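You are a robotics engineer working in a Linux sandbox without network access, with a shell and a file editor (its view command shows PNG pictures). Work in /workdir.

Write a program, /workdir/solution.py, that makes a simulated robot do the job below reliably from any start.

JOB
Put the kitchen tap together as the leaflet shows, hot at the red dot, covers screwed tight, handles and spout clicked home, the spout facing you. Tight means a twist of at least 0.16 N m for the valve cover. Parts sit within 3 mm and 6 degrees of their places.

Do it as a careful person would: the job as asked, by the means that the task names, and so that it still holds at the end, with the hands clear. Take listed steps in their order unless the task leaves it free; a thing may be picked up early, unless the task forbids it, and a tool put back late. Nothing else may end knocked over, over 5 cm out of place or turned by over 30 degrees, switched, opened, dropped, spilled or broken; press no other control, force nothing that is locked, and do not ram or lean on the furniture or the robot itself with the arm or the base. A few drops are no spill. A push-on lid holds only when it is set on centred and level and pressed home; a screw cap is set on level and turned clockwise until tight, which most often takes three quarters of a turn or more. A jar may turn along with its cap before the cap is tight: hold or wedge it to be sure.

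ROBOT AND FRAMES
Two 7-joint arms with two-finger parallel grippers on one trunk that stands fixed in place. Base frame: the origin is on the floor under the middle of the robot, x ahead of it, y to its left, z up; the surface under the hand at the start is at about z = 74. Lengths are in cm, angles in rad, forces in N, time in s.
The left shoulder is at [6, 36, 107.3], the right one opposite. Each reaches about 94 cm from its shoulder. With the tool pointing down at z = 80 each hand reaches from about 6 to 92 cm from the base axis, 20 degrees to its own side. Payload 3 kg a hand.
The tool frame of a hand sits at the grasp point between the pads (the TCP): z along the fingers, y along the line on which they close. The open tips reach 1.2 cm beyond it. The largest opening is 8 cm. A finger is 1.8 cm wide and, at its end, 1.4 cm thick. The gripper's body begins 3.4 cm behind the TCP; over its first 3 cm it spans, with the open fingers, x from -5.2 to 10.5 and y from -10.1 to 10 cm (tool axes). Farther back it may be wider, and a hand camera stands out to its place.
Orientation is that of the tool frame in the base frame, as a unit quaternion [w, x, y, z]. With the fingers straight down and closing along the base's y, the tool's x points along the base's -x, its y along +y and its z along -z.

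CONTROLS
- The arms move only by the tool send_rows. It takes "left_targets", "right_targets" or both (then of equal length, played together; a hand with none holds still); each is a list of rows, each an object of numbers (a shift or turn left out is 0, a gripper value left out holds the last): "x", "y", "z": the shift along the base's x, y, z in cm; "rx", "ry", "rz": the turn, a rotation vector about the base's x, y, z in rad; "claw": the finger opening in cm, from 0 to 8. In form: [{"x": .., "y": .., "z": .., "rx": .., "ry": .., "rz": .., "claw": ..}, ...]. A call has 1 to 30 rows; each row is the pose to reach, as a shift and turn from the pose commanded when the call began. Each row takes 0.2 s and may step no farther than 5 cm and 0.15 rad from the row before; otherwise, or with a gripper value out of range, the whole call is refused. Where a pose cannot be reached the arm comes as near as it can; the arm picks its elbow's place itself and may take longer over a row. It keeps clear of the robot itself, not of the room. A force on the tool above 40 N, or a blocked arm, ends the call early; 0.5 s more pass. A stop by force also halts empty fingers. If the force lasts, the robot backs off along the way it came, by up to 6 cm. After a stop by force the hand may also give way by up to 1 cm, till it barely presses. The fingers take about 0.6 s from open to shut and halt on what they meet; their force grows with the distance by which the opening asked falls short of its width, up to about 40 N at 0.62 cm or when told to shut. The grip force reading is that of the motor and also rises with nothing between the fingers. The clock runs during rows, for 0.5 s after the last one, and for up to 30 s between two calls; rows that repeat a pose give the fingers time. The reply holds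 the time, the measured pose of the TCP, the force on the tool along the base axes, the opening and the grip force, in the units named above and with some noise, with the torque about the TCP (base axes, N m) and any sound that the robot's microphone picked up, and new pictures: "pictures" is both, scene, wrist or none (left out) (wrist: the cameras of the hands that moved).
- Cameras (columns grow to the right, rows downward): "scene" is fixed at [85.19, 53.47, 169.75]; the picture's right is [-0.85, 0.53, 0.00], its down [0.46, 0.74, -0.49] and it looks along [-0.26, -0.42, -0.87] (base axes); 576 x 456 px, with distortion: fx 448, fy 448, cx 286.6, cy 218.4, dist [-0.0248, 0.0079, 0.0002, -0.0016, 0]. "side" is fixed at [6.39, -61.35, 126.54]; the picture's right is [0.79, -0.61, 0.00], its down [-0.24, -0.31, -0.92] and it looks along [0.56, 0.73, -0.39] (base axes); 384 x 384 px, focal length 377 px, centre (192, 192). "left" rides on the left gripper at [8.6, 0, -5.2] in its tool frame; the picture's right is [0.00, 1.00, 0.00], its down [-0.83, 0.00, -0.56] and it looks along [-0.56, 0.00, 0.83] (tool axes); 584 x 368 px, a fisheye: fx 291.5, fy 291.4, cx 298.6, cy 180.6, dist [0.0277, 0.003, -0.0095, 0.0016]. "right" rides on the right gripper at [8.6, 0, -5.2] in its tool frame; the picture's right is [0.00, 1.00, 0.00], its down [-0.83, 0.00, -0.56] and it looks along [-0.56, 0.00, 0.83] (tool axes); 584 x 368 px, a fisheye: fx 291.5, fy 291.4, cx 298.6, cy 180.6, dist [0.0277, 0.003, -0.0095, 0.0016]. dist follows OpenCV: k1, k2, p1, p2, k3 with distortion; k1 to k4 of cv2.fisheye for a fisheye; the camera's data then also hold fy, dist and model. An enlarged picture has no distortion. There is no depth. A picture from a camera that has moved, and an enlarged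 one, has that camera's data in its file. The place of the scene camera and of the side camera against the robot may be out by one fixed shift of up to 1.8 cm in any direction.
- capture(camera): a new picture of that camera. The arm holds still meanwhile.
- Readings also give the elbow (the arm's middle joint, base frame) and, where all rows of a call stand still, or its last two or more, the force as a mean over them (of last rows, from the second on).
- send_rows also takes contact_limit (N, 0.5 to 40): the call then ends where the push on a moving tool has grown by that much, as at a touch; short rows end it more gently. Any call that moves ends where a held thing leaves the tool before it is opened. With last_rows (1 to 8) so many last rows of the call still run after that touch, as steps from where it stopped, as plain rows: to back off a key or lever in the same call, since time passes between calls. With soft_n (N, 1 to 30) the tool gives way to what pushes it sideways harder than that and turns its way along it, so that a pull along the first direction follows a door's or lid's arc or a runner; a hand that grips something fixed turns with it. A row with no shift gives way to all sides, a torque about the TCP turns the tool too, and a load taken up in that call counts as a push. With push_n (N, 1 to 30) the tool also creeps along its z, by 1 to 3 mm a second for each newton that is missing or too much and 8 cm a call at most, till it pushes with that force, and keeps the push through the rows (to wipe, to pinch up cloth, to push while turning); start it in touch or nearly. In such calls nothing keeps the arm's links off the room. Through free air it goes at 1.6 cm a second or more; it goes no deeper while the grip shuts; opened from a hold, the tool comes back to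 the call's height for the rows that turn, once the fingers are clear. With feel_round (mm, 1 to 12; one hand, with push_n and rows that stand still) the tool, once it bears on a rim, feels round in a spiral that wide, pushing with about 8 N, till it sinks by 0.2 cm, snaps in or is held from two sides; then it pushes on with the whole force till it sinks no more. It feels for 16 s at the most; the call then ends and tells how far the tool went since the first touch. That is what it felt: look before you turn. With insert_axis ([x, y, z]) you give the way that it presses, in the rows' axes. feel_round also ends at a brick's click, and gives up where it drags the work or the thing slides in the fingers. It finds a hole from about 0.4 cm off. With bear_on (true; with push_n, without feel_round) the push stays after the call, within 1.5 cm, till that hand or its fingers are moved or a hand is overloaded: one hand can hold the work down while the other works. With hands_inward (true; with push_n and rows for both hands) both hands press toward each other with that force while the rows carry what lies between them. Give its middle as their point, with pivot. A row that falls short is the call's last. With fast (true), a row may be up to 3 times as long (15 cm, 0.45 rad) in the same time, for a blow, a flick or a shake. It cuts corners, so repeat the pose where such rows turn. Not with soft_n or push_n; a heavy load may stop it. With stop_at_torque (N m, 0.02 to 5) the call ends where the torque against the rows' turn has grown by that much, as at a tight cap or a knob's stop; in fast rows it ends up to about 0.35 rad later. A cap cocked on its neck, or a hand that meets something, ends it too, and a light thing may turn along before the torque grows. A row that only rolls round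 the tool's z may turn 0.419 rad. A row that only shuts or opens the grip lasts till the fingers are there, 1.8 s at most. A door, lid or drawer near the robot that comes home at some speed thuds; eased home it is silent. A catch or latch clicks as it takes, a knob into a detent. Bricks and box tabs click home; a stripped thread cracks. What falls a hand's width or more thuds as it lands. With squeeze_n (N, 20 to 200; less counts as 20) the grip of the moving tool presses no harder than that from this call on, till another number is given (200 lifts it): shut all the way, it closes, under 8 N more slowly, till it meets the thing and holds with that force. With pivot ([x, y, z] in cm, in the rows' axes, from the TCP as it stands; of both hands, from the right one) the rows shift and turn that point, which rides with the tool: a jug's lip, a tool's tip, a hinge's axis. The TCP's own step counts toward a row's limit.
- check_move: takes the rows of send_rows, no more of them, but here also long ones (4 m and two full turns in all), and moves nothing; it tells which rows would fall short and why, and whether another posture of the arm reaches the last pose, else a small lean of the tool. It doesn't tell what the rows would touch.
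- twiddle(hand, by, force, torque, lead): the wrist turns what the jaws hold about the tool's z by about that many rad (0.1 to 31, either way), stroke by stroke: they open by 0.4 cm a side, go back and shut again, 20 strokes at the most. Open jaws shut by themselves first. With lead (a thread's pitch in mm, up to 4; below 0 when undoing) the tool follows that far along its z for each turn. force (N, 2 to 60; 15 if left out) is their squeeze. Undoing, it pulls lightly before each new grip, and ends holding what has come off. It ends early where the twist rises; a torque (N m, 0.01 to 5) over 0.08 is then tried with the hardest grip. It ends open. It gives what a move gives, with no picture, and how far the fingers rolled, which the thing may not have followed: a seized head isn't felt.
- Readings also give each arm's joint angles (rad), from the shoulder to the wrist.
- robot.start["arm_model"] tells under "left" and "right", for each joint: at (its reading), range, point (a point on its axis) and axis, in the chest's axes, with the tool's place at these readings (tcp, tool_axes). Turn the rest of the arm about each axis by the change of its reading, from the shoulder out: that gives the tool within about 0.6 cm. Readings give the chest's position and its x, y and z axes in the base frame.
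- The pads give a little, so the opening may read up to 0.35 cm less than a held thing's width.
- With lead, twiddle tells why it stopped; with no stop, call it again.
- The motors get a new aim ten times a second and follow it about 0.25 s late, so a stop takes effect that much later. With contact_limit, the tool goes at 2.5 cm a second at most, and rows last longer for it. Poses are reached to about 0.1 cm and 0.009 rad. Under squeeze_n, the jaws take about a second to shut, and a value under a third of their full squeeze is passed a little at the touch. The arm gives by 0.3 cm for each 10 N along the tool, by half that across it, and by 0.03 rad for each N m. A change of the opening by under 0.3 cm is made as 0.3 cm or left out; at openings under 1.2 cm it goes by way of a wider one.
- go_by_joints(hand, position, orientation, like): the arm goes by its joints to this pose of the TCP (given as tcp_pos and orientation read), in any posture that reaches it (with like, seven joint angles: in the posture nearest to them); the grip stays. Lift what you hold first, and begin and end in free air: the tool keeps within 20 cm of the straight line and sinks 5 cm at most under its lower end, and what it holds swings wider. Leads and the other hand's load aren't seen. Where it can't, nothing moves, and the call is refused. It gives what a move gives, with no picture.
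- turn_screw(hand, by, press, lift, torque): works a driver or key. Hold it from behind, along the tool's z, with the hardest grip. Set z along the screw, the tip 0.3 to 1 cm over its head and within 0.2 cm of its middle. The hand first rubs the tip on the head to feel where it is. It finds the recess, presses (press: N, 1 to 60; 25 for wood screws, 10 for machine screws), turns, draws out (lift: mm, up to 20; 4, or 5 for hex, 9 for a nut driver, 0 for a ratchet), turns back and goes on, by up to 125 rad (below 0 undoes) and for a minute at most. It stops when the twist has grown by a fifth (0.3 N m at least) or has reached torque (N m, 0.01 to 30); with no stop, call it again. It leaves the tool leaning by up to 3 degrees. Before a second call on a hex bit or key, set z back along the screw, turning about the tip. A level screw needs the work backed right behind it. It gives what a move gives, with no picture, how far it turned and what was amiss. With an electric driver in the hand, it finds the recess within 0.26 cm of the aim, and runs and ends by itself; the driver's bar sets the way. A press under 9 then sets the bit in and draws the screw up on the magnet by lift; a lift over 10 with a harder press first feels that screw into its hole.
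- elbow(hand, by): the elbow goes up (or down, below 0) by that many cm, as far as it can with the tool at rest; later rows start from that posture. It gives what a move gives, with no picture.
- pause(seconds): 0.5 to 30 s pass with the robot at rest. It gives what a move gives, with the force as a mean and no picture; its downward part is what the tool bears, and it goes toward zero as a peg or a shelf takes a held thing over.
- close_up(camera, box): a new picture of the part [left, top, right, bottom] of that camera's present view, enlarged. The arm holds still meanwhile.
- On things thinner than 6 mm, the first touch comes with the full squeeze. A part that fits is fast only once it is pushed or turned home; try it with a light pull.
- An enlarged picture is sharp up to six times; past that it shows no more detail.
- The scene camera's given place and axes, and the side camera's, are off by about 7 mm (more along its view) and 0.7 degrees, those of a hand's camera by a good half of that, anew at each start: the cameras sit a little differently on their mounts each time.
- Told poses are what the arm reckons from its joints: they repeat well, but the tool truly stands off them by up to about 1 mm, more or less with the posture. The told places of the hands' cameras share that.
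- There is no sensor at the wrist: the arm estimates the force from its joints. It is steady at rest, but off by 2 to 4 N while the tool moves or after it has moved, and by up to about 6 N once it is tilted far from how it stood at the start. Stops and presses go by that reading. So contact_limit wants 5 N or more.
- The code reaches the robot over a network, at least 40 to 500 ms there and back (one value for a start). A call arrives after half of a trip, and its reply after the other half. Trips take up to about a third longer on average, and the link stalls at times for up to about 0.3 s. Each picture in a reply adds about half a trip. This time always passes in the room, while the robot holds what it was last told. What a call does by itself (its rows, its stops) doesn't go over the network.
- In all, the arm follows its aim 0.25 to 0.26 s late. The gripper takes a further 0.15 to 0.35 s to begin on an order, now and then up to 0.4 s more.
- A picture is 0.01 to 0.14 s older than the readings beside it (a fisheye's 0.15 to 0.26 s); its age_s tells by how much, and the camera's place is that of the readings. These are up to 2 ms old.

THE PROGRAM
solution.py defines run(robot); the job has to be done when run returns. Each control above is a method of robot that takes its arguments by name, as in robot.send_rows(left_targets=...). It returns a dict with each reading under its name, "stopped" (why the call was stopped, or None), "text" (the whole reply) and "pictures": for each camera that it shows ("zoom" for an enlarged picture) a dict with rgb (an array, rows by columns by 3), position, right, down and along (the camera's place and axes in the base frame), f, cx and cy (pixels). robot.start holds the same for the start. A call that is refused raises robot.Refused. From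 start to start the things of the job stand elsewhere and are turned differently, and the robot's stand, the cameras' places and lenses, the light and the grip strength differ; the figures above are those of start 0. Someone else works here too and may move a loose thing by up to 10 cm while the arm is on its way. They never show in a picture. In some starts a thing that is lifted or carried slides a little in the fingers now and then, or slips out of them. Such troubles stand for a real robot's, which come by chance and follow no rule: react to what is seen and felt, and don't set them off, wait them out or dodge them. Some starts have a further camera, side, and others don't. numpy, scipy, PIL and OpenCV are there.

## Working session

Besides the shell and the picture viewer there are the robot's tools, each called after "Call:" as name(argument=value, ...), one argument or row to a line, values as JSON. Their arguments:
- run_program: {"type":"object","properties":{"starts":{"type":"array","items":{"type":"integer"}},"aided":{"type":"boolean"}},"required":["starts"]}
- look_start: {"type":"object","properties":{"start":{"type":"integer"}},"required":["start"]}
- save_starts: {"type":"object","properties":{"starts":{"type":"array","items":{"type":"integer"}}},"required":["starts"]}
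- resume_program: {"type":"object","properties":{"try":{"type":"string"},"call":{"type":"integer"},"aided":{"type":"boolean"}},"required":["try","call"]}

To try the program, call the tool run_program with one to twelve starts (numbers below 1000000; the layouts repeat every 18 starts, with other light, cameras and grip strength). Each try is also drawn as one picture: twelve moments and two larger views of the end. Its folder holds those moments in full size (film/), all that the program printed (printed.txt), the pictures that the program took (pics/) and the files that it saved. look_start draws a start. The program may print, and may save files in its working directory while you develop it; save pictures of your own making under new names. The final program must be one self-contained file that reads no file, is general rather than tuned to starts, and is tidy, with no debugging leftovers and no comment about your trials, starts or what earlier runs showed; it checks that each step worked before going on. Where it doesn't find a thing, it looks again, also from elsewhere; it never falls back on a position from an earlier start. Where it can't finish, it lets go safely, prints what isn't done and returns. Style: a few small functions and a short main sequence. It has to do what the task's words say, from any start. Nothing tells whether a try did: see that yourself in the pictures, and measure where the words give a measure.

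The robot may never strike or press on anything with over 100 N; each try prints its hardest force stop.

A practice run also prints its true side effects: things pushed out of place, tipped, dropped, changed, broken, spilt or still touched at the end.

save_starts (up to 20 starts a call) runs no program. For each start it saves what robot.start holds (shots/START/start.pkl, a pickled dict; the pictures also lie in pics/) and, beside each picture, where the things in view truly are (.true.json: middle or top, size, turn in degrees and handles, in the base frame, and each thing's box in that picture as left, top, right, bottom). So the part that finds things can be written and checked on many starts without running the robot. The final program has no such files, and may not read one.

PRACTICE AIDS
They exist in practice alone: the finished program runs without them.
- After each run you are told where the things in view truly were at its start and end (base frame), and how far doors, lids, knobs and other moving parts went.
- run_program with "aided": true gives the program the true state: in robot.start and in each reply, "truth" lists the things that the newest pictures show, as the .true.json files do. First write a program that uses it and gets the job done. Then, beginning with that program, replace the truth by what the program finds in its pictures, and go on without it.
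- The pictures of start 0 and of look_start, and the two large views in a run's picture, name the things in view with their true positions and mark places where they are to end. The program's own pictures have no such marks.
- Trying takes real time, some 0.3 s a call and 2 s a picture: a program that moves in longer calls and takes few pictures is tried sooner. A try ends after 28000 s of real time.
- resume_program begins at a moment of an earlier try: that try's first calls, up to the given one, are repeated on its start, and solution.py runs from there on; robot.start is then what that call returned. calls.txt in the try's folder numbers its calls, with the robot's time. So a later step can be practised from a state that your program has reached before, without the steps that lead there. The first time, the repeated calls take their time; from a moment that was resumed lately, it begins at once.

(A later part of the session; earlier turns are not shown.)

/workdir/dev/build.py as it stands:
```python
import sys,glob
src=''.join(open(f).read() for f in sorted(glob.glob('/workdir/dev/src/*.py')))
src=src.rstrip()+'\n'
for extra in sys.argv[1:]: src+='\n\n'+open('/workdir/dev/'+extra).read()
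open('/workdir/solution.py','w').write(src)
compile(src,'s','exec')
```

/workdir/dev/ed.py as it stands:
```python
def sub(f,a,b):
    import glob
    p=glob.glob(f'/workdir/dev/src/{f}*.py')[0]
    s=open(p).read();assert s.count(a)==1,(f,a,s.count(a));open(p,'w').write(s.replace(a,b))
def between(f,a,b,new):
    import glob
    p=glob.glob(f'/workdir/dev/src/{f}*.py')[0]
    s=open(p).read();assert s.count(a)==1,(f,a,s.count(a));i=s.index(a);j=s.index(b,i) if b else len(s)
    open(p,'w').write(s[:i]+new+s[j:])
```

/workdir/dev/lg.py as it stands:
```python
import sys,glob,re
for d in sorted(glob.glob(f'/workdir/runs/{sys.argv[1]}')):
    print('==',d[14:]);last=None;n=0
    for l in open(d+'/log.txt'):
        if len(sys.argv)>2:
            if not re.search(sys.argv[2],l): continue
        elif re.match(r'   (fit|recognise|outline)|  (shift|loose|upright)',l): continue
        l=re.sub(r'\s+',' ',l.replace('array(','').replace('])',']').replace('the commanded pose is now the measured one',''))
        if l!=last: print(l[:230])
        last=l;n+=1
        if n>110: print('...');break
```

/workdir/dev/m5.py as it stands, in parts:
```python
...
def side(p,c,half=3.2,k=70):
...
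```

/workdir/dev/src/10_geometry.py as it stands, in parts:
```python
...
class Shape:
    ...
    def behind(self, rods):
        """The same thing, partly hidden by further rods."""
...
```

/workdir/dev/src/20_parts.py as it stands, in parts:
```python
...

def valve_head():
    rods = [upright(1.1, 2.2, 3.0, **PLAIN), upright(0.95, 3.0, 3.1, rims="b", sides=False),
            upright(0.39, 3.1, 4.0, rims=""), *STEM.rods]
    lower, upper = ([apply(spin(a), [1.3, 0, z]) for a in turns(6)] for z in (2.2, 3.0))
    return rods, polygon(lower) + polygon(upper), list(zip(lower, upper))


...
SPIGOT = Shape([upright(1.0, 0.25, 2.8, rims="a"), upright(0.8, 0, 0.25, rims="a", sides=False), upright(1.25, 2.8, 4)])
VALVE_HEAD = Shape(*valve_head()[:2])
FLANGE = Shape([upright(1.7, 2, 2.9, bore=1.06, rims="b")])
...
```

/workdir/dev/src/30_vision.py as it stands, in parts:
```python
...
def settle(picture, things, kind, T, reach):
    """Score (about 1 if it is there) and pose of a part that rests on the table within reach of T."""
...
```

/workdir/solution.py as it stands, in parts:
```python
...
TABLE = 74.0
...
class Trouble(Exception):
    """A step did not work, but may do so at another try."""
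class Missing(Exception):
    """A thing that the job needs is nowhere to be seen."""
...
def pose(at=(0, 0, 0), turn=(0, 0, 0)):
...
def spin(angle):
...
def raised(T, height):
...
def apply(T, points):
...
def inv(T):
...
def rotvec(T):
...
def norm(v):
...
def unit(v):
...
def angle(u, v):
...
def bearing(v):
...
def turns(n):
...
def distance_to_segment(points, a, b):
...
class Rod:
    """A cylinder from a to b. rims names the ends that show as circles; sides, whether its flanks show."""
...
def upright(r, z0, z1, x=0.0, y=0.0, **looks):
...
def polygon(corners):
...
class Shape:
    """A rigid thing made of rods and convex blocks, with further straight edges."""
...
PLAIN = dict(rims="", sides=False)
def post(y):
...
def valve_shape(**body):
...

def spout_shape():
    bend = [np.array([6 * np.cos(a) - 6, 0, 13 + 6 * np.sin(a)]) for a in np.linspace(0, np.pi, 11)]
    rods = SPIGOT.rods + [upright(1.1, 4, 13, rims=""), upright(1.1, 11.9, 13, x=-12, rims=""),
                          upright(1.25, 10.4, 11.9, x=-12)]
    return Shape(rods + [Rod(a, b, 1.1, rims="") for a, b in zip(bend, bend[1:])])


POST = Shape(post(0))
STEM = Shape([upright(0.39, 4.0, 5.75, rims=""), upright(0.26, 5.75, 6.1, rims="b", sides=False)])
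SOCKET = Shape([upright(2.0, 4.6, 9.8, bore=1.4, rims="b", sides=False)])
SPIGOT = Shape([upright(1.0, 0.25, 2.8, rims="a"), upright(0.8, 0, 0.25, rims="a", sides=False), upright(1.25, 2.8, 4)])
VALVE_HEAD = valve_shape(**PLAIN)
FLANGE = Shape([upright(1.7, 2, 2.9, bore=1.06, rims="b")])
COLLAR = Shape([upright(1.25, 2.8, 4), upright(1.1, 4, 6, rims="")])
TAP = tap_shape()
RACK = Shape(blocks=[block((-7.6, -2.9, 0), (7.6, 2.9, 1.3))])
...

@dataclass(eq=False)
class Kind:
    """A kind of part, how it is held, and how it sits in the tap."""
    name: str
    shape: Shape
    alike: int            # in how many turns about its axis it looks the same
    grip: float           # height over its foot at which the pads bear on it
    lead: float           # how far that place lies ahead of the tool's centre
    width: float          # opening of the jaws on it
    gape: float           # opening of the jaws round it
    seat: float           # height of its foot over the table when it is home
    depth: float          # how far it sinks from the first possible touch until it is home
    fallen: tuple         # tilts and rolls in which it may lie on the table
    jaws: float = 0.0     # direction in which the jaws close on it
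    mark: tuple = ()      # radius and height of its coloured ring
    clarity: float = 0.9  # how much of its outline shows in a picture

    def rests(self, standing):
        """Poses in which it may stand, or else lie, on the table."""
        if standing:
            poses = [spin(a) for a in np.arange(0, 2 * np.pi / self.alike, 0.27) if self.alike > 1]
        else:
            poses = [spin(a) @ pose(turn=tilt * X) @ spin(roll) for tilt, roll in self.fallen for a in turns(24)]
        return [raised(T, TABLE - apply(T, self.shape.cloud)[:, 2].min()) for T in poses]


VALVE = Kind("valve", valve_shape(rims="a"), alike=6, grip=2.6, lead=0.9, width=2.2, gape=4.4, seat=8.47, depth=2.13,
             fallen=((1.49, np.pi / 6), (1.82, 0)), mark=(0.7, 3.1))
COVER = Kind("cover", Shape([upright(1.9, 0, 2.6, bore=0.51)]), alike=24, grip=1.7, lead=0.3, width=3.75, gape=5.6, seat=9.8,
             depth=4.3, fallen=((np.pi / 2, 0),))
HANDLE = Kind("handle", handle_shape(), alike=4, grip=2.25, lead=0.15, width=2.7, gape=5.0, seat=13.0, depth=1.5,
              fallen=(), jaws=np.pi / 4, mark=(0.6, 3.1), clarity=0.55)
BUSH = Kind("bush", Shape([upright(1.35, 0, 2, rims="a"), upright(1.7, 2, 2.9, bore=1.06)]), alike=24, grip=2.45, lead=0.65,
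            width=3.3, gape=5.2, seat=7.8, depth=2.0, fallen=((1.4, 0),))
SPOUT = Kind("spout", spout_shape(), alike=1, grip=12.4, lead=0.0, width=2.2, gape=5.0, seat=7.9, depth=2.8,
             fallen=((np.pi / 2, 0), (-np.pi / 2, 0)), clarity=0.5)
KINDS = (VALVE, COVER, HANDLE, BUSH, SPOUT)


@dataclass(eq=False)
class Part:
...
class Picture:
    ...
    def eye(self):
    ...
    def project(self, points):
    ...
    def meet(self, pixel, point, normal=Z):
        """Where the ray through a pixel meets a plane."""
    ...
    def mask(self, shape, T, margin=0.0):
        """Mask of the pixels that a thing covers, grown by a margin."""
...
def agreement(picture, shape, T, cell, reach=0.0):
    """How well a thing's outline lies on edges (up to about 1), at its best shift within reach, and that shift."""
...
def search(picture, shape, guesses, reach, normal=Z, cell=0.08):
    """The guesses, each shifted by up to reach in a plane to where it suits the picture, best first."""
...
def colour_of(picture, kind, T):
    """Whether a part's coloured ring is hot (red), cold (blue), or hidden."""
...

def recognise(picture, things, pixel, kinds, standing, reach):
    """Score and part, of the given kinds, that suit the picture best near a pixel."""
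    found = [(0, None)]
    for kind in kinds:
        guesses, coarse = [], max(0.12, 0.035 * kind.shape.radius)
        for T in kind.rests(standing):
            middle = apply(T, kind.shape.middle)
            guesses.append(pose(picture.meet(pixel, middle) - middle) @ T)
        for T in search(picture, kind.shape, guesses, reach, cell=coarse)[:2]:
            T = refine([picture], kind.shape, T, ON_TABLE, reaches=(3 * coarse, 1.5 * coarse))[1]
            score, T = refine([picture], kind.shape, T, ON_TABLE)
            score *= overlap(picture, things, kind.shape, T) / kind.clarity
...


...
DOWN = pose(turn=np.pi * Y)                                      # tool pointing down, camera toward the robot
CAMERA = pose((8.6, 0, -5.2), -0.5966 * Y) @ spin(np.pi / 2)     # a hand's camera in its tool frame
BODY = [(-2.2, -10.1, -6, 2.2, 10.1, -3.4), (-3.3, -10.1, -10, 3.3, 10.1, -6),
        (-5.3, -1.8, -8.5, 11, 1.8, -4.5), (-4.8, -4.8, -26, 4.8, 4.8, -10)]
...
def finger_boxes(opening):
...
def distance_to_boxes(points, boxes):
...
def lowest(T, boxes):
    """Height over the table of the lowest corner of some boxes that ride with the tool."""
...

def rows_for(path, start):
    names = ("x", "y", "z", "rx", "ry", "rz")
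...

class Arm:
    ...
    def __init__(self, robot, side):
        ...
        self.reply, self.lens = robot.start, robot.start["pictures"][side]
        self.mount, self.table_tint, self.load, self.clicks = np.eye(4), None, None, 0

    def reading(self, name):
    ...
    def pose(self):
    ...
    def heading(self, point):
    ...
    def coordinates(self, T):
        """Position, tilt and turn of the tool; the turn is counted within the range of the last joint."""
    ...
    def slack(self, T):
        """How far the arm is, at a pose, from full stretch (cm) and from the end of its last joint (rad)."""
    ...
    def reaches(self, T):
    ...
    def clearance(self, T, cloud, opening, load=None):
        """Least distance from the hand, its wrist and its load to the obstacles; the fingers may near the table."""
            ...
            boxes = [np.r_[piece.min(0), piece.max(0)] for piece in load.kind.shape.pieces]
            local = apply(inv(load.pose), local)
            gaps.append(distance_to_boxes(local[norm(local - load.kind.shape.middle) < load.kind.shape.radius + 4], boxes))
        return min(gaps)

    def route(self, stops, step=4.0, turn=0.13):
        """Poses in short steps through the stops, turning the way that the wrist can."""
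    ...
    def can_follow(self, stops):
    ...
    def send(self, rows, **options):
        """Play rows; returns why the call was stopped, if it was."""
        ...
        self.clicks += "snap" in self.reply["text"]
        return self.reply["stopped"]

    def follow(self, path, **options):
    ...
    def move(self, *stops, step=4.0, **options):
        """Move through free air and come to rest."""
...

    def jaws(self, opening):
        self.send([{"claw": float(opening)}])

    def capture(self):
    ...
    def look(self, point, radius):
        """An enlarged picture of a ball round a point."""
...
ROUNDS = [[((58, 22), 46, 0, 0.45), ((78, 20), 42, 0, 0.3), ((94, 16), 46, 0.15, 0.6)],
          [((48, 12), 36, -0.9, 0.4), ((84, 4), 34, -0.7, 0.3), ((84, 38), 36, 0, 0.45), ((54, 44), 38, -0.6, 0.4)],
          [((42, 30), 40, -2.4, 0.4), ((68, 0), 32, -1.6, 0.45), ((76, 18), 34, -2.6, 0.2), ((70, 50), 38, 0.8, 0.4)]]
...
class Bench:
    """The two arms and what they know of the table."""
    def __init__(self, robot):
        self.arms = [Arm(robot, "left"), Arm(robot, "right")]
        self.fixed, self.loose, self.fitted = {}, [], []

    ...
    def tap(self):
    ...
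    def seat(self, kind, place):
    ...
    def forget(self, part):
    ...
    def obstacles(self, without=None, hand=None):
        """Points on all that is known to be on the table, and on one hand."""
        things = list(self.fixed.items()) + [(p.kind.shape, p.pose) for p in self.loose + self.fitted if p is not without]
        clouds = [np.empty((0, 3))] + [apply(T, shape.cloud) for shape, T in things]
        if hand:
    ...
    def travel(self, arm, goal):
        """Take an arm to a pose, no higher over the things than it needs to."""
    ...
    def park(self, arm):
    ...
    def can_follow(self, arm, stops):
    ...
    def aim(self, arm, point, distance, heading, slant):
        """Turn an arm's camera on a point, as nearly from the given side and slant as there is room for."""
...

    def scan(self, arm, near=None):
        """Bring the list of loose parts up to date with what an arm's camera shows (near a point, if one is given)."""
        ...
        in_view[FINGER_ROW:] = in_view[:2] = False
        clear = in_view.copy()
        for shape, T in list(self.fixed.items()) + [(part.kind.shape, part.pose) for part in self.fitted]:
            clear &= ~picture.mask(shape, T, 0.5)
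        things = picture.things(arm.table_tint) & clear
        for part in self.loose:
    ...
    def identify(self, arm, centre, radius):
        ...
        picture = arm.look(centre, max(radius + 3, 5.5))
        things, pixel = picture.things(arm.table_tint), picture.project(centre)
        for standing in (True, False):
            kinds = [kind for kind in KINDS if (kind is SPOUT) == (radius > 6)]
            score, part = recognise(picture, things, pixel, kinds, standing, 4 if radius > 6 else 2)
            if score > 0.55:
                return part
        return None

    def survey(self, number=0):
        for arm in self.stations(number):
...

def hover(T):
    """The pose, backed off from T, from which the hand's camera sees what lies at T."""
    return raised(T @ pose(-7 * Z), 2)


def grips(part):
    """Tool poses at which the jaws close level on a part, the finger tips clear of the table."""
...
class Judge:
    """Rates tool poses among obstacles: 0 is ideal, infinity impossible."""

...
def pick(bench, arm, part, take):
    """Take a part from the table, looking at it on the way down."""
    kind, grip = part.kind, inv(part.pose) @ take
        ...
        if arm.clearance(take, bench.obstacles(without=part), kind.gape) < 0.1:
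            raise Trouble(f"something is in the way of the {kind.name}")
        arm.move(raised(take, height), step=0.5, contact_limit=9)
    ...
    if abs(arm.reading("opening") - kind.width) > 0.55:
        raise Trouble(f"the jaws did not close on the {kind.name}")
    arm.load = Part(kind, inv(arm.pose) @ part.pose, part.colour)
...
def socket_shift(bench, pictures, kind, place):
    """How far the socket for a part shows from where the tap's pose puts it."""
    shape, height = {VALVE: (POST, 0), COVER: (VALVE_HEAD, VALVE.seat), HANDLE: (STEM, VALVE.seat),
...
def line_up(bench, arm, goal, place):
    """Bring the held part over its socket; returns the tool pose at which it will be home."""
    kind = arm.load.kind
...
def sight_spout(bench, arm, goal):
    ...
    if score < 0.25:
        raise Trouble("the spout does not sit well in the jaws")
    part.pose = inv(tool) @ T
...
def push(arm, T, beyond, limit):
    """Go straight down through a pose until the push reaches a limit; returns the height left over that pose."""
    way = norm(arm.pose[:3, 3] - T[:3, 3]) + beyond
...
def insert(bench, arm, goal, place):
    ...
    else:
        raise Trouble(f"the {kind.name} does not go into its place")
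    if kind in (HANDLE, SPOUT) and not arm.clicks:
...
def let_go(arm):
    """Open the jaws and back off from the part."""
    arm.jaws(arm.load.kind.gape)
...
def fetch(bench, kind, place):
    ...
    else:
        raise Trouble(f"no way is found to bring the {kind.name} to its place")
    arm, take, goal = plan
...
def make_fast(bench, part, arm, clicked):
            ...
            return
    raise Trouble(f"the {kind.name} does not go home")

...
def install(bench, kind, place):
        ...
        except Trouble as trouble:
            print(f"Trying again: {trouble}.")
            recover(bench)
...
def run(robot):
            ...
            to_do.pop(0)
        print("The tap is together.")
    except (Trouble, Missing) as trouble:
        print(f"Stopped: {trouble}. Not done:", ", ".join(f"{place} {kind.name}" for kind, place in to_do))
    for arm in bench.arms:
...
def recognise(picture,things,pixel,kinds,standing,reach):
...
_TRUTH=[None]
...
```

```bash
cd /workdir/dev; python3 - <<'E'
from ed import *
between('20','def valve_head','def spout_shape','''def valve_shape(body):
    rods = [upright(1.1, 2.1, 3.0, **PLAIN), upright(0.95, 3.0, 3.13, rims="b", sides=False),
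            upright(0.39, 3.13, 4.0, rims=""), *STEM.rods]
    lower, upper = ([apply(spin(a), [1.3, 0, z]) for a in turns(6)] for z in (2.1, 3.0))
    if body:
        rods += [upright(0.85, 0, 0.14, rims="a", sides=False), upright(0.98, 0.14, 2.1, rims="")]
    return Shape(rods, polygon(lower) + polygon(upper) + list(zip(lower, upper)))


def handle_shape():
    rods = [upright(1.1, 0, 1.7, bore=0.46, rims="a"), upright(1.1, 1.7, 2.84, rims="b", sides=False),
            upright(0.92, 2.84, 3.2, rims="a", sides=False)]
    for out in (X, Y, -X, -Y):
        root, neck, knob, tip = (2.25 * Z + r * out for r in (1.1, 1.94, 2.49, 2.9))
        rods += [Rod(root, neck, 0.36, rims=""), Rod(neck, knob, 0.36, flare=0.16, rims=""),
                 Rod(knob, tip, 0.52, flare=-0.22, rims="b")]
    return Shape(rods)


''')
sub('20','STEM = Shape([upright(0.39, 4.0, 5.75, rims=""), upright(0.26, 5.75, 6.1, rims="b", sides=False)])','STEM = Shape([upright(0.39, 4.0, 5.86, rims=""), upright(0.39, 5.86, 6.1, flare=-0.13, rims="b")])')
sub('20','VALVE_HEAD = Shape(*valve_head()[:2])','VALVE_HEAD = valve_shape(body=False)')
sub('20','COLLAR = Shape([upright(1.25, 2.8, 4), upright(1.1, 4, 6, rims="")])\n','')
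between('20','@dataclass(eq=False)\nclass Kind',None,'''@dataclass(eq=False)
class Kind:
    """A kind of part, how it is held, and how it sits in the tap."""
    name: str
    shape: Shape
    alike: int            # in how many turns about its axis it looks the same
    grip: float           # height over its foot at which the pads bear on it
    lead: float           # how far that place lies ahead of the tool's centre
    width: float          # opening of the jaws on it
    seat: float           # height of its foot over the table when it is home
    depth: float          # how far it sinks from the first possible touch until it is home
    rests: tuple          # tilts and rolls in which it may rest on the table
    jaws: float = 0.0     # direction in which the jaws close on it
    marks: tuple = ()     # radii and heights of rings on which it is red or blue
    clicks: bool = False  # whether it clicks home, turned a set way
    clarity: float = 0.9  # how much of its outline shows in a picture

    def on_table(self, tilt, roll):
        """Poses in which it touches the table with a tilt and a roll, turned every way."""
        T = pose(turn=tilt * X) @ spin(roll)
        T = raised(T, TABLE - apply(T, self.shape.cloud)[:, 2].min())
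        return [spin(a) @ T for a in turns(24)[:24 // self.alike if np.sin(tilt) < 0.1 else 24]]


STANDING, HEAD_DOWN = (0, 0), (np.pi, 0)
VALVE = Kind("valve", valve_shape(body=True), alike=6, grip=2.6, lead=0.9, width=2.2, seat=8.47, depth=2.13,
             rests=(STANDING, (1.49, np.pi / 6)), marks=((0.7, 3.13), (0.99, 1.0)))
COVER = Kind("cover", Shape([upright(1.9, 0, 1.3, bore=1.45, rims="a"), upright(1.9, 1.3, 2.6, bore=0.51, rims="b")]),
             alike=24, grip=1.7, lead=0.3, width=3.75, seat=9.8, depth=4.3, rests=(STANDING, (np.pi / 2, 0), HEAD_DOWN))
HANDLE = Kind("handle", handle_shape(), alike=4, grip=2.25, lead=0.15, width=2.7, seat=13.0, depth=1.5, clicks=True,
              rests=(STANDING, (1.065, np.pi / 4), HEAD_DOWN), jaws=np.pi / 4, marks=((0.6, 3.2),), clarity=0.6)
BUSH = Kind("bush", Shape([upright(1.35, 0, 2, bore=1.06, rims="a"), upright(1.7, 2, 2.9, bore=1.06)]), alike=24,
            grip=2.45, lead=0.65, width=3.3, seat=7.8, depth=2.0, rests=(STANDING, (1.4, 0), HEAD_DOWN))
SPOUT = Kind("spout", spout_shape(), alike=1, grip=12.4, lead=0.0, width=2.2, seat=7.9, depth=2.8, clicks=True,
             rests=((np.pi / 2, 0), (np.pi / 2, np.pi)), clarity=0.5)
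KINDS = (VALVE, COVER, HANDLE, BUSH, SPOUT)


@dataclass(eq=False)
class Part:
    kind: Kind
    pose: np.ndarray
    colour: str = ""
    fast: bool = False

    @property
    def middle(self):
        return apply(self.pose, self.kind.shape.middle)

    @property
    def cloud(self):
        return apply(self.pose, self.kind.shape.cloud)

    @property
    def tilt(self):
        return angle(self.pose[:3, 2], Z)

    def overlaps(self, other):
        return norm(self.cloud[:, None] - other.cloud).min() < 0.6 and norm(self.cloud - other.middle).min() < 1.5


''')
between('30','def recognise(',None,'''def recognise(picture, things, pixel, kinds, reach):
    """Score and part, of the given kinds, that suit the picture best near a pixel."""
    found = []
    for kind, rest in ((kind, rest) for kind in kinds for rest in kind.rests):
        guesses, coarse = [], max(0.12, 0.035 * kind.shape.radius)
        for T in kind.on_table(*rest):
            middle = apply(T, kind.shape.middle)
            guesses.append(pose(picture.meet(pixel, middle) - middle) @ T)
        for T in search(picture, kind.shape, guesses, reach, cell=coarse)[:2]:
            score, T = settle(picture, things, kind, T, 3 * coarse)
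            found.append((score, Part(kind, T, colour_of(picture, kind, T))))
    return max(found, key=lambda item: item[0])


''')
# arm
sub('40','self.mount, self.table_tint, self.load, self.clicks = np.eye(4), None, None, 0','self.mount, self.table_tint, self.load = np.eye(4), None, None\n        self.gape, self.clicks = 8.0, 0')
sub('40','''        return self.reply["stopped"]
''','''        if self.load and ("left the tool" in (self.reply["stopped"] or "") or self.reading("opening") < 0.4):
            name, self.load = self.load.kind.name, None
            raise Trouble(f"the {name} slipped out of the fingers")
        return self.reply["stopped"]
''')
sub('40','''            local = apply(inv(load.pose), local)
            gaps.append(distance_to_boxes(local[norm(local - load.kind.shape.middle) < load.kind.shape.radius + 4], boxes))
''','''            local = apply(inv(load.pose), local)
            near = norm(local - load.kind.shape.middle) < load.kind.shape.radius + 4
            gaps += [distance_to_boxes(local[near], boxes), lowest(T @ load.pose, boxes)]
''')
sub('40','''    def jaws(self, opening):
        self.send([{"claw": float(opening)}])
''','''    def back_off(self):
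        """Draw the hand up and back, as far as it will go."""
        self.follow(self.route([self.pose, raised(self.pose, 3), hover(self.pose)], step=1.5))

    def open(self, gape):
        self.gape, self.load = gape, None
        self.send([{"claw": float(gape)}])

    def shut(self):
        self.send([{"claw": 0.0}])
''')
sub('40','def rows_for(','''def hover(T):
    """The pose, backed off from T, from which the hand's camera sees what lies at T."""
    return raised(T @ pose(-7 * Z), 2)


def rows_for(''')
# bench
sub('50','self.fixed, self.loose, self.fitted = {}, [], []','self.fixed, self.loose, self.fitted, self.post_y = {}, [], {}, {}')
sub('50','''        things = list(self.fixed.items()) + [(p.kind.shape, p.pose) for p in self.loose + self.fitted if p is not without]
''','''        parts = [part for part in [*self.loose, *self.fitted.values()] if part is not without]
        things = [*self.fixed.items(), *((part.kind.shape, part.pose) for part in parts)]
''')
sub('50','''        clear = in_view.copy()
        for shape, T in list(self.fixed.items()) + [(part.kind.shape, part.pose) for part in self.fitted]:
            clear &= ~picture.mask(shape, T, 0.5)
''','''        clear = in_view & ~self.fixtures_in(picture, 0.5)
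''')
sub('50','''    def scan(self''','''    def fixtures_in(self, picture, margin):
        things = [*self.fixed.items(), *((part.kind.shape, part.pose) for part in self.fitted.values())]
        return np.any([picture.mask(shape, T, margin) for shape, T in things], axis=0)

    def things_in(self, picture, arm):
        return picture.things(arm.table_tint) & ~self.fixtures_in(picture, 0.3)

    def scan(self''')
between('50','        things, pixel = picture.things(arm.table_tint), picture.project(centre)','    def survey','''        kinds = [kind for kind in KINDS if (kind is SPOUT) == (radius > 6)]
        score, part = recognise(picture, self.things_in(picture, arm), picture.project(centre), kinds, 4 if radius > 6 else 2)
        return part if score > 0.55 else None

''')
E
cat > src/60_plan.py <<'E'
# ---------------------------------------------------------------- choosing an arm and a grip

GAPE = 1.4  # how much wider than a part the jaws open round it


def grips(part):
    """Tool poses at which the jaws close level on a part, clear of it and of the table, each with the part's width."""
    kind, lying = part.kind, np.sin(part.tilt) > 0.35
    level = bearing(np.cross(Z, part.pose[:3, 2]) @ part.pose[:3, :3])
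    directions = level + turns(2) if lying else kind.jaws + turns(max(kind.alike, 2))
    found = [(part.pose @ pose(kind.grip * Z, (a - np.pi / 2) * Z) @ pose(turn=pitch * Y) @ DOWN @ pose(-kind.lead * Z),
              kind.width) for a, pitch in product(directions, turns(36))]
    if lying and kind in (VALVE, COVER, BUSH):
        ends = bearing(part.pose[:3, 2]) + np.pi / 2 + turns(2)
        found += [(pose(part.middle, a * Z) @ DOWN, 2 * kind.shape.middle[2]) for a in ends]
    for T, width in found:
        if angle(T[:3, 2], -Z) < (1.1 if part.tilt < 0.1 and kind is SPOUT else 0.9):
            T = raised(T, max(0, 0.1 - lowest(T, finger_boxes(width + GAPE))))
            if distance_to_boxes(apply(inv(T), part.cloud), BODY) > 0.3:
                yield T, width


class Judge:
    """Rates tool poses among obstacles: 0 is ideal, infinity impossible."""

    def __init__(self, cloud):
        self.cloud, self.known = cloud, {}

    def __call__(self, arm, T, opening, short=0.0):
        key = (arm.side, (np.round(T, 2) + 0.0).tobytes(), opening, short)
        if key not in self.known:
            self.known[key] = self.rate(arm, T, opening, short)
        return self.known[key]

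    def rate(self, arm, T, opening, short):
        """The hand has to get from its hovering pose to within a height, short, of T."""
        if not (arm.reaches(T) and arm.reaches(hover(T)) and arm.reaches(raised(T, 4.5))):
            return np.inf
        way = (raised(T, short), raised(T, 3), T @ pose(-3.5 * Z), hover(T))
        room = min(arm.clearance(P, self.cloud, opening) for P in way)
        if room < 0.25:
            return np.inf
        stretch, twist = arm.slack(T)
        others = self.cloud[norm(self.cloud - T[:3, 3]) > 3]
        hidden = distance_to_segment(others, T[:3, 3], (hover(T) @ CAMERA)[:3, 3]).min() < 1.5
        return (4 * angle(T[:3, 2], -Z) ** 2 + 0.15 * max(0, 5 - stretch) + max(0, 0.8 - twist) - 0.05 * twist
                + 2 * max(0, 1.3 - room) ** 2 + hidden)

    def putting(self, arm, goal, load, width):
        """Rates bringing a held part to a goal; in the tap it may be let go before it is quite home."""
        short = 0.4 * load.kind.depth if goal[2, 3] > TABLE + 6 else 0.0
        return self(arm, goal @ inv(load.pose), width + GAPE, short)


@dataclass
class Carry:
    """An arm takes a part, which is so wide there, with its tool at take, and brings it to goal."""
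    cost: float
    arm: Arm
    part: Part
    take: np.ndarray
    width: float
    goal: np.ndarray


def carries(bench, judge, part, goals):
    """The ways of bringing a part to one of the goals, best first."""
    found = []
    for arm, (take, width) in product(bench.arms, grips(part)):
        cost, load = judge(arm, take, width + GAPE), Part(part.kind, inv(take) @ part.pose)
        if cost < np.inf:
            costs = [cost + judge.putting(arm, goal, load, width) for goal in goals]
            found += [Carry(costs[i], arm, part, take, width, goals[i]) for i in np.argsort(costs)[:2] if costs[i] < np.inf]
    return sorted(found, key=lambda carry: carry.cost)


def first_possible(bench, options):
    """The first of some carries that the robot says it can follow."""
    for carry in options[:30]:
        put = carry.goal @ inv(carry.part.pose) @ carry.take
        if bench.can_follow(carry.arm, [hover(carry.take), carry.take, hover(carry.take), hover(put), put]):
            return carry
    return None


def free_places(bench, part, rests, height=0.0):
    """Poses for a part, with the given tilts and rolls, at the roomiest place that both arms reach."""
    cloud, shape = bench.obstacles(without=part)[:, :2], part.kind.shape
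    spot = max(np.array(list(product(range(42, 61, 3), range(-30, 31, 3)))),
               key=lambda spot: min(norm(cloud - spot).min(), shape.radius + 14) - 0.1 * norm(spot - (51, 0)))
    poses = [T for rest in rests for T in part.kind.on_table(*rest)]
    return [pose(np.r_[spot - apply(T, shape.middle)[:2], height]) @ T for T in poses]


def present_rests(part):
    """The tilts and rolls in which a part would rest without being turned over."""
    tilt = min((tilt for tilt, _ in part.kind.rests), key=lambda tilt: abs(tilt - part.tilt))
    return [rest for rest in part.kind.rests if rest[0] == tilt]


def alike(kind, poses):
    return [T @ spin(a) for T in poses for a in turns(kind.alike)]


def plan_carry(bench, part, seat):
    """The best carry of a part: to its seat, or else to a place on the table from which it gets there more easily."""
    kind, judge = part.kind, Judge(bench.obstacles(without=part))
    stages = [alike(kind, [seat])]
    if STANDING in kind.rests:
        stages.append(alike(kind, free_places(bench, part, [STANDING])))
    if part.tilt > 2.4:
        stages += [free_places(bench, part, [(tilt, kind.rests[1][1])], 0.6) for tilt in (1.66, 1.92)]
    for goals in stages:
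        carry = first_possible(bench, carries(bench, judge, part, goals))
        if carry:
            return carry
    places = free_places(bench, part, present_rests(part))
    places = alike(kind, places) if part.tilt > 2.4 else places
    handy = [T for T in places if any(carries(bench, judge, Part(kind, T), goals) for goals in stages)]
    return first_possible(bench, carries(bench, judge, part, handy))


def plan_clearing(bench, part):
    """A carry that takes a neighbour out of the way of a part."""
    for other in sorted(bench.loose, key=lambda other: norm(other.cloud - part.middle).min()):
        if other is not part and norm(other.cloud - part.middle).min() < 12:
            judge, places = Judge(bench.obstacles(without=other)), free_places(bench, other, present_rests(other))
            carry = first_possible(bench, carries(bench, judge, other, places))
            if carry:
                return carry
    return None


def plan_touch(bench, part, poses, opening):
    """The best arm, and the best of some tool poses, for working on a part in the tap."""
    judge = Judge(bench.obstacles(without=part))
    options = [(arm, T) for arm in bench.arms for T in poses if judge(arm, T, opening) < np.inf]
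    options.sort(key=lambda item: judge(*item, opening) + 0.01 * norm(item[0].pose - item[1]).sum())
    for arm, T in options[:30]:
        if bench.can_follow(arm, [hover(T), T]):
            return arm, T
    raise Trouble(f"no hand gets at the {part.kind.name}")


E
cat > src/70_steps.py <<'E'
# ---------------------------------------------------------------- taking a part

def find(bench, kind, place):
    """The loose part for a place: the one of its colour, or most to its side. Looks round again if none is known."""
    colour = place if kind.marks else ""
    for number in range(1, len(ROUNDS) + 3):
        parts = [part for part in bench.loose if part.kind is kind and part.colour in (colour, "")]
        if parts:
            return max(parts, key=lambda part: (part.colour == colour, part.middle[1] * bench.post_y[place]))
        bench.survey(number)
    raise Missing(f"the {kind.name} is nowhere to be seen")


def check_place(bench, arm, part):
    """Look at a loose part and correct its pose."""
    picture = arm.look(part.middle, part.kind.shape.radius + 1.5)
    score, part.pose = settle(picture, bench.things_in(picture, arm), part.kind, part.pose, 1.0)
    if score < 0.4 or part not in bench.loose:
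        bench.forget(part)
        raise Trouble(f"the {part.kind.name} is not where it was")


def pick(bench, carry):
    """Take a part from the table, looking at it on the way down."""
    arm, part, gape = carry.arm, carry.part, carry.width + GAPE
    kind, grip = part.kind, inv(part.pose) @ carry.take
    bench.park(bench.other(arm))
    arm.open(gape)
    bench.travel(arm, hover(carry.take))
    bench.scan(arm, near=part.middle)
    for height in (4.5, 0):
        before = part.pose
        check_place(bench, arm, part)
        if kind.alike > 6 and np.sin(part.tilt) < 0.1:
            part.pose[:3, :3] = before[:3, :3]
        if arm.clearance(part.pose @ grip, bench.obstacles(without=part), gape) < 0.1:
            raise Trouble(f"something is in the way of the {kind.name}")
        arm.move(raised(part.pose @ grip, height), step=0.5, contact_limit=9)
    arm.shut()
    bench.forget(part)
    if not -0.55 < arm.reading("opening") - carry.width < 0.9:
        raise Trouble(f"the jaws did not close on the {kind.name}")
    arm.load = Part(kind, inv(arm.pose) @ part.pose, part.colour)
    arm.load.pose[1, 3] = inv(grip)[1, 3]
    arm.back_off()


def check_load(arm):
    """Look at the part in the jaws and correct its pose there if it has slid; returns whether it was made out."""
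    part, tool, kind = arm.load, arm.pose, arm.load.kind
    picture, held = arm.look(apply(tool, part.middle), kind.shape.radius + 1), tool @ part.pose
    y = arm.reading("opening") / 2 + 0.85
    shape = kind.shape.behind([Rod(*apply(inv(part.pose), [(0, y, -4), (0, y, 1.2)]), 0.9, **PLAIN) for y in (y, -y)])
    score, T = refine([picture], shape, held, (0.02, 0.02, 0.2, 0, 0, 0.03), tool)
    rolls = (0, np.pi / 6) if kind is VALVE else (0,)
    guesses = [tool @ pose(turn=a * Y) @ part.pose @ spin(roll) for a in np.arange(-0.6, 0.61, 0.06) for roll in rolls]
    guess = search(picture, shape, guesses, 0.9, unit(tool[:3, 3] - picture.eye))[0]
    slid_score, slid = refine([picture], shape, guess, (0.2, 0.05, 0.2, 0.01, 0.1, 0.03), tool)
    if slid_score > score + 0.1:
        score, T = slid_score, slid
    if score < 0.45 * kind.clarity:
        return False
    part.pose, part.colour = inv(tool) @ T, part.colour or colour_of(picture, kind, T)
    return True


# ---------------------------------------------------------------- putting it in, or down

def push(arm, T, beyond, limit):
    """Go straight down through a pose until the push reaches a limit; returns the height left over that pose."""
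    way = arm.pose[2, 3] - T[2, 3] + beyond
    start = pose(np.r_[T[:2, 3] - arm.pose[:2, 3], 0]) @ arm.pose
    path = [raised(start, -step) for step in np.linspace(0, way, min(30, int(abs(way) / 0.1) + 2))]
    stopped = arm.send(rows_for(path, arm.pose), contact_limit=limit)
    left = arm.pose[2, 3] - T[2, 3]
    if not stopped and left + beyond > 0.25:
        arm.send([{"z": float(left + beyond)}])
    return left


def let_go(arm):
    """Open the jaws and back off from the part."""
    arm.open(max(arm.gape, arm.reading("opening") + 1))
    arm.move(arm.pose @ pose(-4 * Z), hover(arm.pose), step=1.5)


def set_down(bench, arm, goal):
    """Put the held part on the table, and see how it comes to rest."""
    part = arm.load
    bench.travel(arm, hover(goal @ inv(part.pose)))
    if part.kind is not SPOUT:
        check_load(arm)
    T = goal @ inv(part.pose)
    arm.move(raised(T, 2), step=1)
    push(arm, T, 0.2, 6)
    let_go(arm)
    bench.look_over(arm)


def socket_shift(bench, pictures, kind, place):
    """How far the socket for a part shows from where the tap's pose puts it."""
    shape, height = {VALVE: (POST, 0), COVER: (VALVE_HEAD, VALVE.seat), HANDLE: (STEM, VALVE.seat),
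                     BUSH: (SOCKET, 0), SPOUT: (FLANGE, BUSH.seat)}[kind]
    T = bench.fitted[VALVE, place].pose if kind is COVER else bench.tap @ pose((0, bench.post_y[place], height))
    score, seen = refine(pictures, shape, T, (0.1, 0.1, 0, 0, 0, 0.05))
    return pose(seen[:3, 3] - T[:3, 3]) if score > 0.3 and norm(seen[:3, 3] - T[:3, 3]) < 0.3 else np.eye(4)


def sight_spout(bench, arm, goal):
    """See the held spout with the other hand's camera, from two sides; returns the pictures that show the bush."""
    other, part, tool = bench.other(arm), arm.load, arm.pose
    point, close, wide = apply(goal, 6 * Z), [], []
    for turn in (0.3, -0.7):
        bench.aim(other, point, 30, other.heading(point) + turn * other.sign, 0.9)
        close.append(other.look(point, 5))
        wide.append(other.look(apply(tool, part.middle), 14))
    guesses = [tool @ pose(turn=a * Y) @ part.pose for a in np.arange(-0.4, 0.41, 0.04)]
    T = max(guesses, key=lambda T: sum(agreement(picture, SPOUT.shape, T, 0.3, 0.6)[0] for picture in wide))
    T = refine(wide, SPOUT.shape, T, (0.3, 0.3, 0.3, 0.05, 0.05, 0.05), reaches=(0.8, 0.5, 0.25, 0.12, 0.08))[1]
    score, T = refine(close, SPIGOT, T, (0.1, 0.1, 0.1, 0, 0, 0))
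    if score < 0.25:
        raise Trouble("the spout does not sit well in the jaws")
    part.pose = inv(tool) @ T
    return close


def line_up(bench, arm, goal, place):
    """Bring the held part over its socket; returns the tool pose at which it will be home."""
    part, kind = arm.load, arm.load.kind
    if kind is SPOUT:
        bench.travel(arm, raised(goal @ inv(part.pose), kind.depth + 3))
        pictures = sight_spout(bench, arm, goal)
    else:
        bench.travel(arm, hover(goal @ inv(part.pose)))
        pictures = [arm.look(apply(goal, (kind.depth - 1) * Z), 4)]
        if not check_load(arm) or part.colour not in (place, ""):
            raise Trouble(f"the {kind.name} in the jaws is not as it should be")
    if Judge(bench.obstacles()).putting(arm, raised(goal, 0.2), part, arm.reading("opening") - 1) == np.inf:
        raise Trouble(f"the {kind.name} has slid too far in the jaws")
    home = socket_shift(bench, pictures, kind, place) @ goal @ inv(part.pose)
    arm.move(raised(home, kind.depth + 2), step=1)
    arm.move(raised(home, kind.depth + 0.8), step=0.5, contact_limit=9)
    return home


def insert(bench, arm, goal, place):
    """Lower the held part into its socket, feeling for it if need be, and let go."""
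    kind, arm.clicks = arm.load.kind, 0
    for attempt in range(3):
        home = line_up(bench, arm, goal, place)
        part = bench.fitted[kind, place] = Part(kind, goal)
        left = push(arm, home, 0.4, 8)
        if left > kind.depth - 0.45:
            arm.send([{}] * 2, push_n=12, feel_round=2 + attempt, insert_axis=[0, 0, -1])
            left = arm.pose[2, 3] - home[2, 3]
        if left < kind.depth - 0.45:
            if kind.clicks and not arm.clicks:
                push(arm, raised(arm.pose, -left), 1.8, 30)
            part.fast = arm.clicks > 0 or kind is VALVE
            return let_go(arm)
        del bench.fitted[kind, place]
        arm.move(raised(arm.pose, 2), step=1)
    raise Trouble(f"the {kind.name} does not go into its place")


def fetch(bench, kind, place):
    """Bring a part from the table into its place, by way of other places on the table if need be."""
    for _ in range(5):
        part = find(bench, kind, place)
        carry = plan_carry(bench, part, bench.seat(kind, place)) or plan_clearing(bench, part)
        if not carry:
            bench.forget(part)
            break
        pick(bench, carry)
        if carry.goal[2, 3] > TABLE + 6:
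            return insert(bench, carry.arm, carry.goal, place)
        set_down(bench, carry.arm, carry.goal)
    raise Trouble(f"no way is found to bring the {kind.name} to its place")


# ---------------------------------------------------------------- making it fast

def inspect(bench, part):
    """The pose in which the camera sees a part in the tap, or None if it is not there."""
    kind, T = part.kind, part.pose
    shape = {VALVE: VALVE_HEAD, BUSH: FLANGE}.get(kind, kind.shape)
    point = apply(T, shape.middle + Z)
    arm = min(bench.arms, key=lambda arm: norm(arm.pose[:3, 3] - point))
    bench.park(bench.other(arm))
    bench.aim(arm, point, 16 + 1.4 * shape.radius, arm.heading(point), 0.7)
    picture = arm.look(point, shape.radius + 2)
    yaws = np.arange(-0.52, 0.53, 0.35 / shape.radius) if kind.alike <= 6 else [0]
    guesses = [raised(T, height) @ spin(a) for height in np.arange(0, kind.depth + 0.3, 0.25) for a in yaws]
    T = search(picture, shape, guesses, 0, cell=0.2)[0]
    score, T = refine([picture], shape, T, (0.02, 0.02, 0.2, 0, 0, 0.05), reaches=(0.25, 0.12, 0.06, 0.03))
    return T if score > 0.6 * kind.clarity else None


def approach(bench, part, poses, opening, height):
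    """Bring a hand to a height over the best of some poses at a part in the tap; returns the arm and that pose."""
    arm, T = plan_touch(bench, part, poses, opening)
    arm.open(opening)
    bench.travel(arm, hover(T))
    arm.move(T @ pose(-height * Z), step=0.5, contact_limit=9)
    arm.clicks = 0
    return arm, T


def from_above(part, height):
    return [pose(apply(part.pose, height * Z), a * Z) @ DOWN for a in turns(36)]


def screw_tight(bench, part):
    """Turn a cover until the twist shows that it is tight."""
    arm, _ = approach(bench, part, from_above(part, 2.45), COVER.width + GAPE, 0)
    for _ in range(3):
        arm.reply = arm.robot.twiddle(hand=arm.side, by=31, force=20, torque=0.35, lead=1.5)
        part.fast = "torque" in (arm.reply["stopped"] or "")
        if part.fast:
            break
    arm.open(COVER.width + GAPE)
    arm.back_off()


def press_home(bench, part):
    """Press on top of a part with the finger tips."""
    top, opening = {VALVE: (3.13, 1.3), HANDLE: (3.2, 0), BUSH: (2.9, 1.5)}[part.kind]
    arm, T = approach(bench, part, from_above(part, top + 1.22), opening, part.kind.depth + 0.5)
    push(arm, T, 0, 7)
    push(arm, T, 1.8, 30)
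    part.fast = part.fast or arm.clicks > 0 or not part.kind.clicks
    arm.back_off()


def turn_home(bench, part, seen):
    """Take hold of a part where it was seen, turn it the right way and press it down."""
    poses = [T for T, _ in grips(Part(part.kind, seen))]
    arm, T = approach(bench, part, poses, part.kind.width + GAPE, 0)
    arm.shut()
    home = part.pose @ inv(seen) @ T
    arm.follow(arm.route([arm.pose, raised(home, T[2, 3] - home[2, 3])], turn=0.03), stop_at_torque=0.6)
    push(arm, raised(arm.pose, home[2, 3] - T[2, 3]), 2.2, 35)
    part.fast = part.fast or arm.clicks > 0
    let_go(arm)


def make_fast(bench, kind, place):
    """Screw, press or turn a part home, until it is seen to be there."""
    part = bench.fitted[kind, place]
    for _ in range(4):
        seen = inspect(bench, part)
        if seen is None:
            del bench.fitted[kind, place]
            raise Trouble(f"the {kind.name} is not in its place")
        home = part.fast and abs(seen[2, 3] - part.pose[2, 3]) < 0.25
        if kind.clicks and abs(rotvec(seen @ inv(part.pose))[2]) > 0.07 or kind is SPOUT and not home:
            turn_home(bench, part, seen)
        elif home:
            part.pose[:3, :3] = seen[:3, :3]
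            return
        elif kind is COVER:
            screw_tight(bench, part)
        else:
            press_home(bench, part)
    raise Missing(f"the {kind.name} does not go home")


# ---------------------------------------------------------------- the job

def recover(bench):
    """Put down what is still held, get the hands clear and look at the place again."""
    for arm in bench.arms:
        if arm.load:
            held = Part(arm.load.kind, arm.pose @ arm.load.pose)
            bench.fitted = {key: part for key, part in bench.fitted.items()
                            if part.kind is not held.kind or norm(part.middle[:2] - held.middle[:2]) > 2 or part.fast}
            arm.back_off()
            judge, places = Judge(bench.obstacles()), alike(held.kind, free_places(bench, held, present_rests(held)))
            set_down(bench, arm, min(places, key=lambda T: judge.putting(arm, T, arm.load, arm.gape - GAPE)))
        elif arm.pose[2, 3] < TABLE + 30 and bench.post_y:
            arm.open(arm.gape)
            arm.back_off()
            bench.look_over(arm)


def install(bench, kind, place):
    """One step of the leaflet."""
    if (kind, place) not in bench.fitted:
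        fetch(bench, kind, place)
    make_fast(bench, kind, place)


def persist(bench, step, *arguments):
    """Do a step, and try it again after a mishap."""
    for attempt in range(8):
        try:
            if attempt:
                recover(bench)
            return step(bench, *arguments)
        except Trouble as trouble:
            print(f"Trying again: {trouble}.")
    raise Missing("a step failed again and again")


def withdraw(bench):
    """Leave nothing in the hands, and take them clear."""
    if any(arm.load for arm in bench.arms):
        recover(bench)
    for arm in bench.arms:
        bench.park(arm)


STEPS = [(VALVE, "hot"), (VALVE, "cold"), (COVER, "hot"), (COVER, "cold"), (HANDLE, "hot"), (HANDLE, "cold"),
         (BUSH, "middle"), (SPOUT, "middle")]


def run(robot):
    bench, to_do = Bench(robot), list(STEPS)
    try:
        persist(bench, Bench.measure)
        persist(bench, Bench.survey)
        while to_do:
            persist(bench, install, *to_do[0])
            to_do.pop(0)
        print("The tap is together.")
    except (Missing, robot.Refused) as reason:
        print(f"Stopped: {reason}. Not done:", ", ".join(f"{place} {kind.name}" for kind, place in to_do))
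    try:
        persist(bench, withdraw)
    except (Missing, robot.Refused):
        print("The hands could not be taken clear.")
E
python3 - <<'E'
from ed import *
sub('50','    def survey(self','''    def look_over(self, arm):
        """Scan the table under an arm's hand."""
        point = np.r_[arm.pose[:2, 3], TABLE]
        self.aim(arm, point, 32, arm.heading(point), 0.3)
        self.scan(arm)

    def survey(self''')
E
cat > dbg.py <<'E'
import pickle as _pk, time as _time, sys as _sys
np.set_printoptions(precision=2, suppress=True, linewidth=170)
_N=[0];_TRUTH=[None];_T0=[0]
def _xyz(T): return np.round(np.r_[T[:3,3],np.degrees(angle(T[:3,2],Z)),np.degrees(bearing(T[:3,0]))],2)
def _save(name,obj):
    _N[0]+=1;_pk.dump(obj,open(f'{_N[0]:03d}_{name}.pkl','wb'))
def _pic(p): return dict(rgb=p.rgb,fisheye=p.fisheye,focal=p.focal,centre=p.centre,dist=p.dist,told=p.told,pose=p.pose)
def _name(shape):
    for k in KINDS:
        if k.shape.cloud is shape.cloud: return k.name
    return [k for k,v in globals().items() if v is shape][0]
def _state(b): return dict(fixed={_name(k):v for k,v in b.fixed.items()},loose=[(p.kind.name,p.pose,p.colour) for p in b.loose],fitted=[(k[0].name,k[1],p.pose) for k,p in b.fitted.items()],post_y=b.post_y,mounts=[a.mount for a in b.arms],tints=[a.table_tint for a in b.arms])
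def _truth_of(name,near):
    c=[t for t in _TRUTH[0] or [] if name in t['name'].split()[-1]]
    return min(c,key=lambda t:norm(np.array(t['centre'])-near)) if c else None
def _wrap(name,post,pre=lambda *a:None):
    f=globals()[name]
    def g(*a,**k):
        t=_time.process_time();pre(*a);r=f(*a,**k);post(r,round(_time.process_time()-t,1),*a);return r
    globals()[name]=g
def _p_rec(r,t,picture,things,pixel,kinds,reach):
    s,p=r;print('   recognise',_N[0]+1,round(s,2),p.kind.name,p.colour,_xyz(p.pose),'cpu',t)
    _save('rec',dict(pic=_pic(picture),things=things,pixel=pixel,reach=reach,kind=p.kind.name,pose=p.pose,score=s))
_wrap('recognise',_p_rec)
_wrap('place_outline',lambda r,t,*a: print('   outline',a[2],round(r[0],2),_xyz(r[1])))
_refine=refine
def refine(pictures,shape,T,spread,*a,**k):
    s,U=_refine(pictures,shape,T,spread,*a,**k)
    who=_sys._getframe(1).f_code.co_name
    if who=='settle': who=_sys._getframe(2).f_code.co_name
    if who not in ('recognise','sight_tap'):
        _save('fit',dict(pics=[_pic(p) for p in pictures],kind=_name(shape),pose=U,guess=T,score=s,spread=spread,who=who))
        print('   fit',_N[0],who,_name(shape),round(s,2),_xyz(U))
    return s,U
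def _p_plan(r,t,b,part,*a):
    c=lambda T:np.round(r.arm.coordinates(T)[[0,1,2,3,4,6]],1)
    print('PLAN',_T0[0],part.kind.name,part.colour,_xyz(part.pose)[:4].round(1),r and (r.arm.side,round(r.width,1),c(r.take),c(r.goal@inv(r.part.pose)@r.take),round(np.degrees(angle(r.goal[:3,2],Z)))),'cpu',t)
    _save('plan' if r else 'noplan',dict(_state(b),part=(part.kind.name,part.pose),args=a))
_wrap('plan_carry',_p_plan);_wrap('plan_clearing',_p_plan)
_wrap('plan_touch',lambda r,t,*a: print('  touch',_sys._getframe(3).f_code.co_name,r[0].side,np.round(r[0].coordinates(r[1]),1)))
_B=[0]
def _p_load(r,t,arm,ok=None):
    L=arm.load;D=L.pose@inv(_B[0]);t=_truth_of(L.kind.name,apply(arm.pose,L.middle));d=L.middle-apply(_B[0],L.kind.shape.middle)
    big=norm(d)>.12 or norm(rotvec(D))>.04 or r is False
    tr=t and (apply(inv(arm.pose),t['centre'])-L.middle,t['tilt'],round(np.degrees(angle((arm.pose@L.pose)[:3,2],Z))))
    print('  LOAD' if big or tr and (norm(tr[0])>.2 or abs(tr[1]-tr[2])>2) else '   load',r is not False,arm.reading('opening'),d,rotvec(D),'true-fit',tr)
_wrap('check_load',_p_load,lambda arm:_B.__setitem__(0,arm.load.pose.copy()))
_wrap('sight_spout',lambda r,t,b,arm,g:_p_load(True,t,arm),lambda b,arm,g:_B.__setitem__(0,arm.load.pose.copy()))
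_wrap('socket_shift',lambda r,t,*a: print('  shift',r[:3,3]))
_wrap('inspect',lambda r,t,b,p: print('  seen',p.kind.name,p.fast,None if r is None else (round(float(r[2,3]-p.pose[2,3]),2),round(np.degrees(rotvec(r@inv(p.pose))[2])))))
_wrap('push',lambda r,t,arm,T,beyond,limit: print('  push',limit,'left',round(r,2),'off',arm.pose[:2,3]-T[:2,3],'F',arm.reading('ft_force'),bool(arm.reply['stopped'])))
class _Spy:
    def __init__(s,r): s._r=r;s.n=0
    def __getattr__(s,name):
        f=getattr(s._r,name)
        if not callable(f) or name=='Refused': return f
        def g(**k):
            s.n+=1;r=f(**k);_TRUTH[0]=r.get('truth') or _TRUTH[0];_T0[0]=f"#{s.n}"
            odd=[l[:70] for l in r['text'].split('\n') if l.startswith('heard') or (name=='twiddle' or 'feel_round' in k) and not l.startswith(('left_','right_','chest','time_s','stop','strokes')) and 'joints allow' not in l]
            if r.get('stopped') and 'changed by as much as was asked' not in r['stopped']: odd.append('STOP '+r['stopped'].split('): ')[-1][:60])
            if name=='check_move': odd=[f'{a}: {b}'[:140] for a,b in r.items() if 'fall short' in a]
            if odd: print('  #',s.n,name[:7],r.get('time_s'),*odd)
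            return r
        return g
def _log():
    import builtins
    log=open('log.txt','w');real=builtins.print
    def tee(*a,**k):
        real(*a,file=log,flush=True)
        if str(a[0]).startswith(('Trying','Stopped','The ')): real(*a)
    globals()['print']=tee
_run=run
def run(robot):
    _log();_run(_Spy(robot));print('cpu',round(_time.process_time()))
_survey=Bench.survey
def survey(b,number=0):
    print('SURVEY',number);_survey(b,number);_save('state',_state(b))
    print('  loose',[(p.kind.name,p.colour,*np.round(p.middle[:2],1).tolist()) for p in b.loose])
Bench.survey=survey
E
sed -i 's/(fit|recognise|outline)|  (shift|loose|upright)/(fit|recognise|outline|load)|  (shift|loose)/' lg.py
python3 build.py dbg.py; python3 -m pyflakes ../solution.py 2>&1 | head
```

```text
python3.13: No module named pyflakes
```

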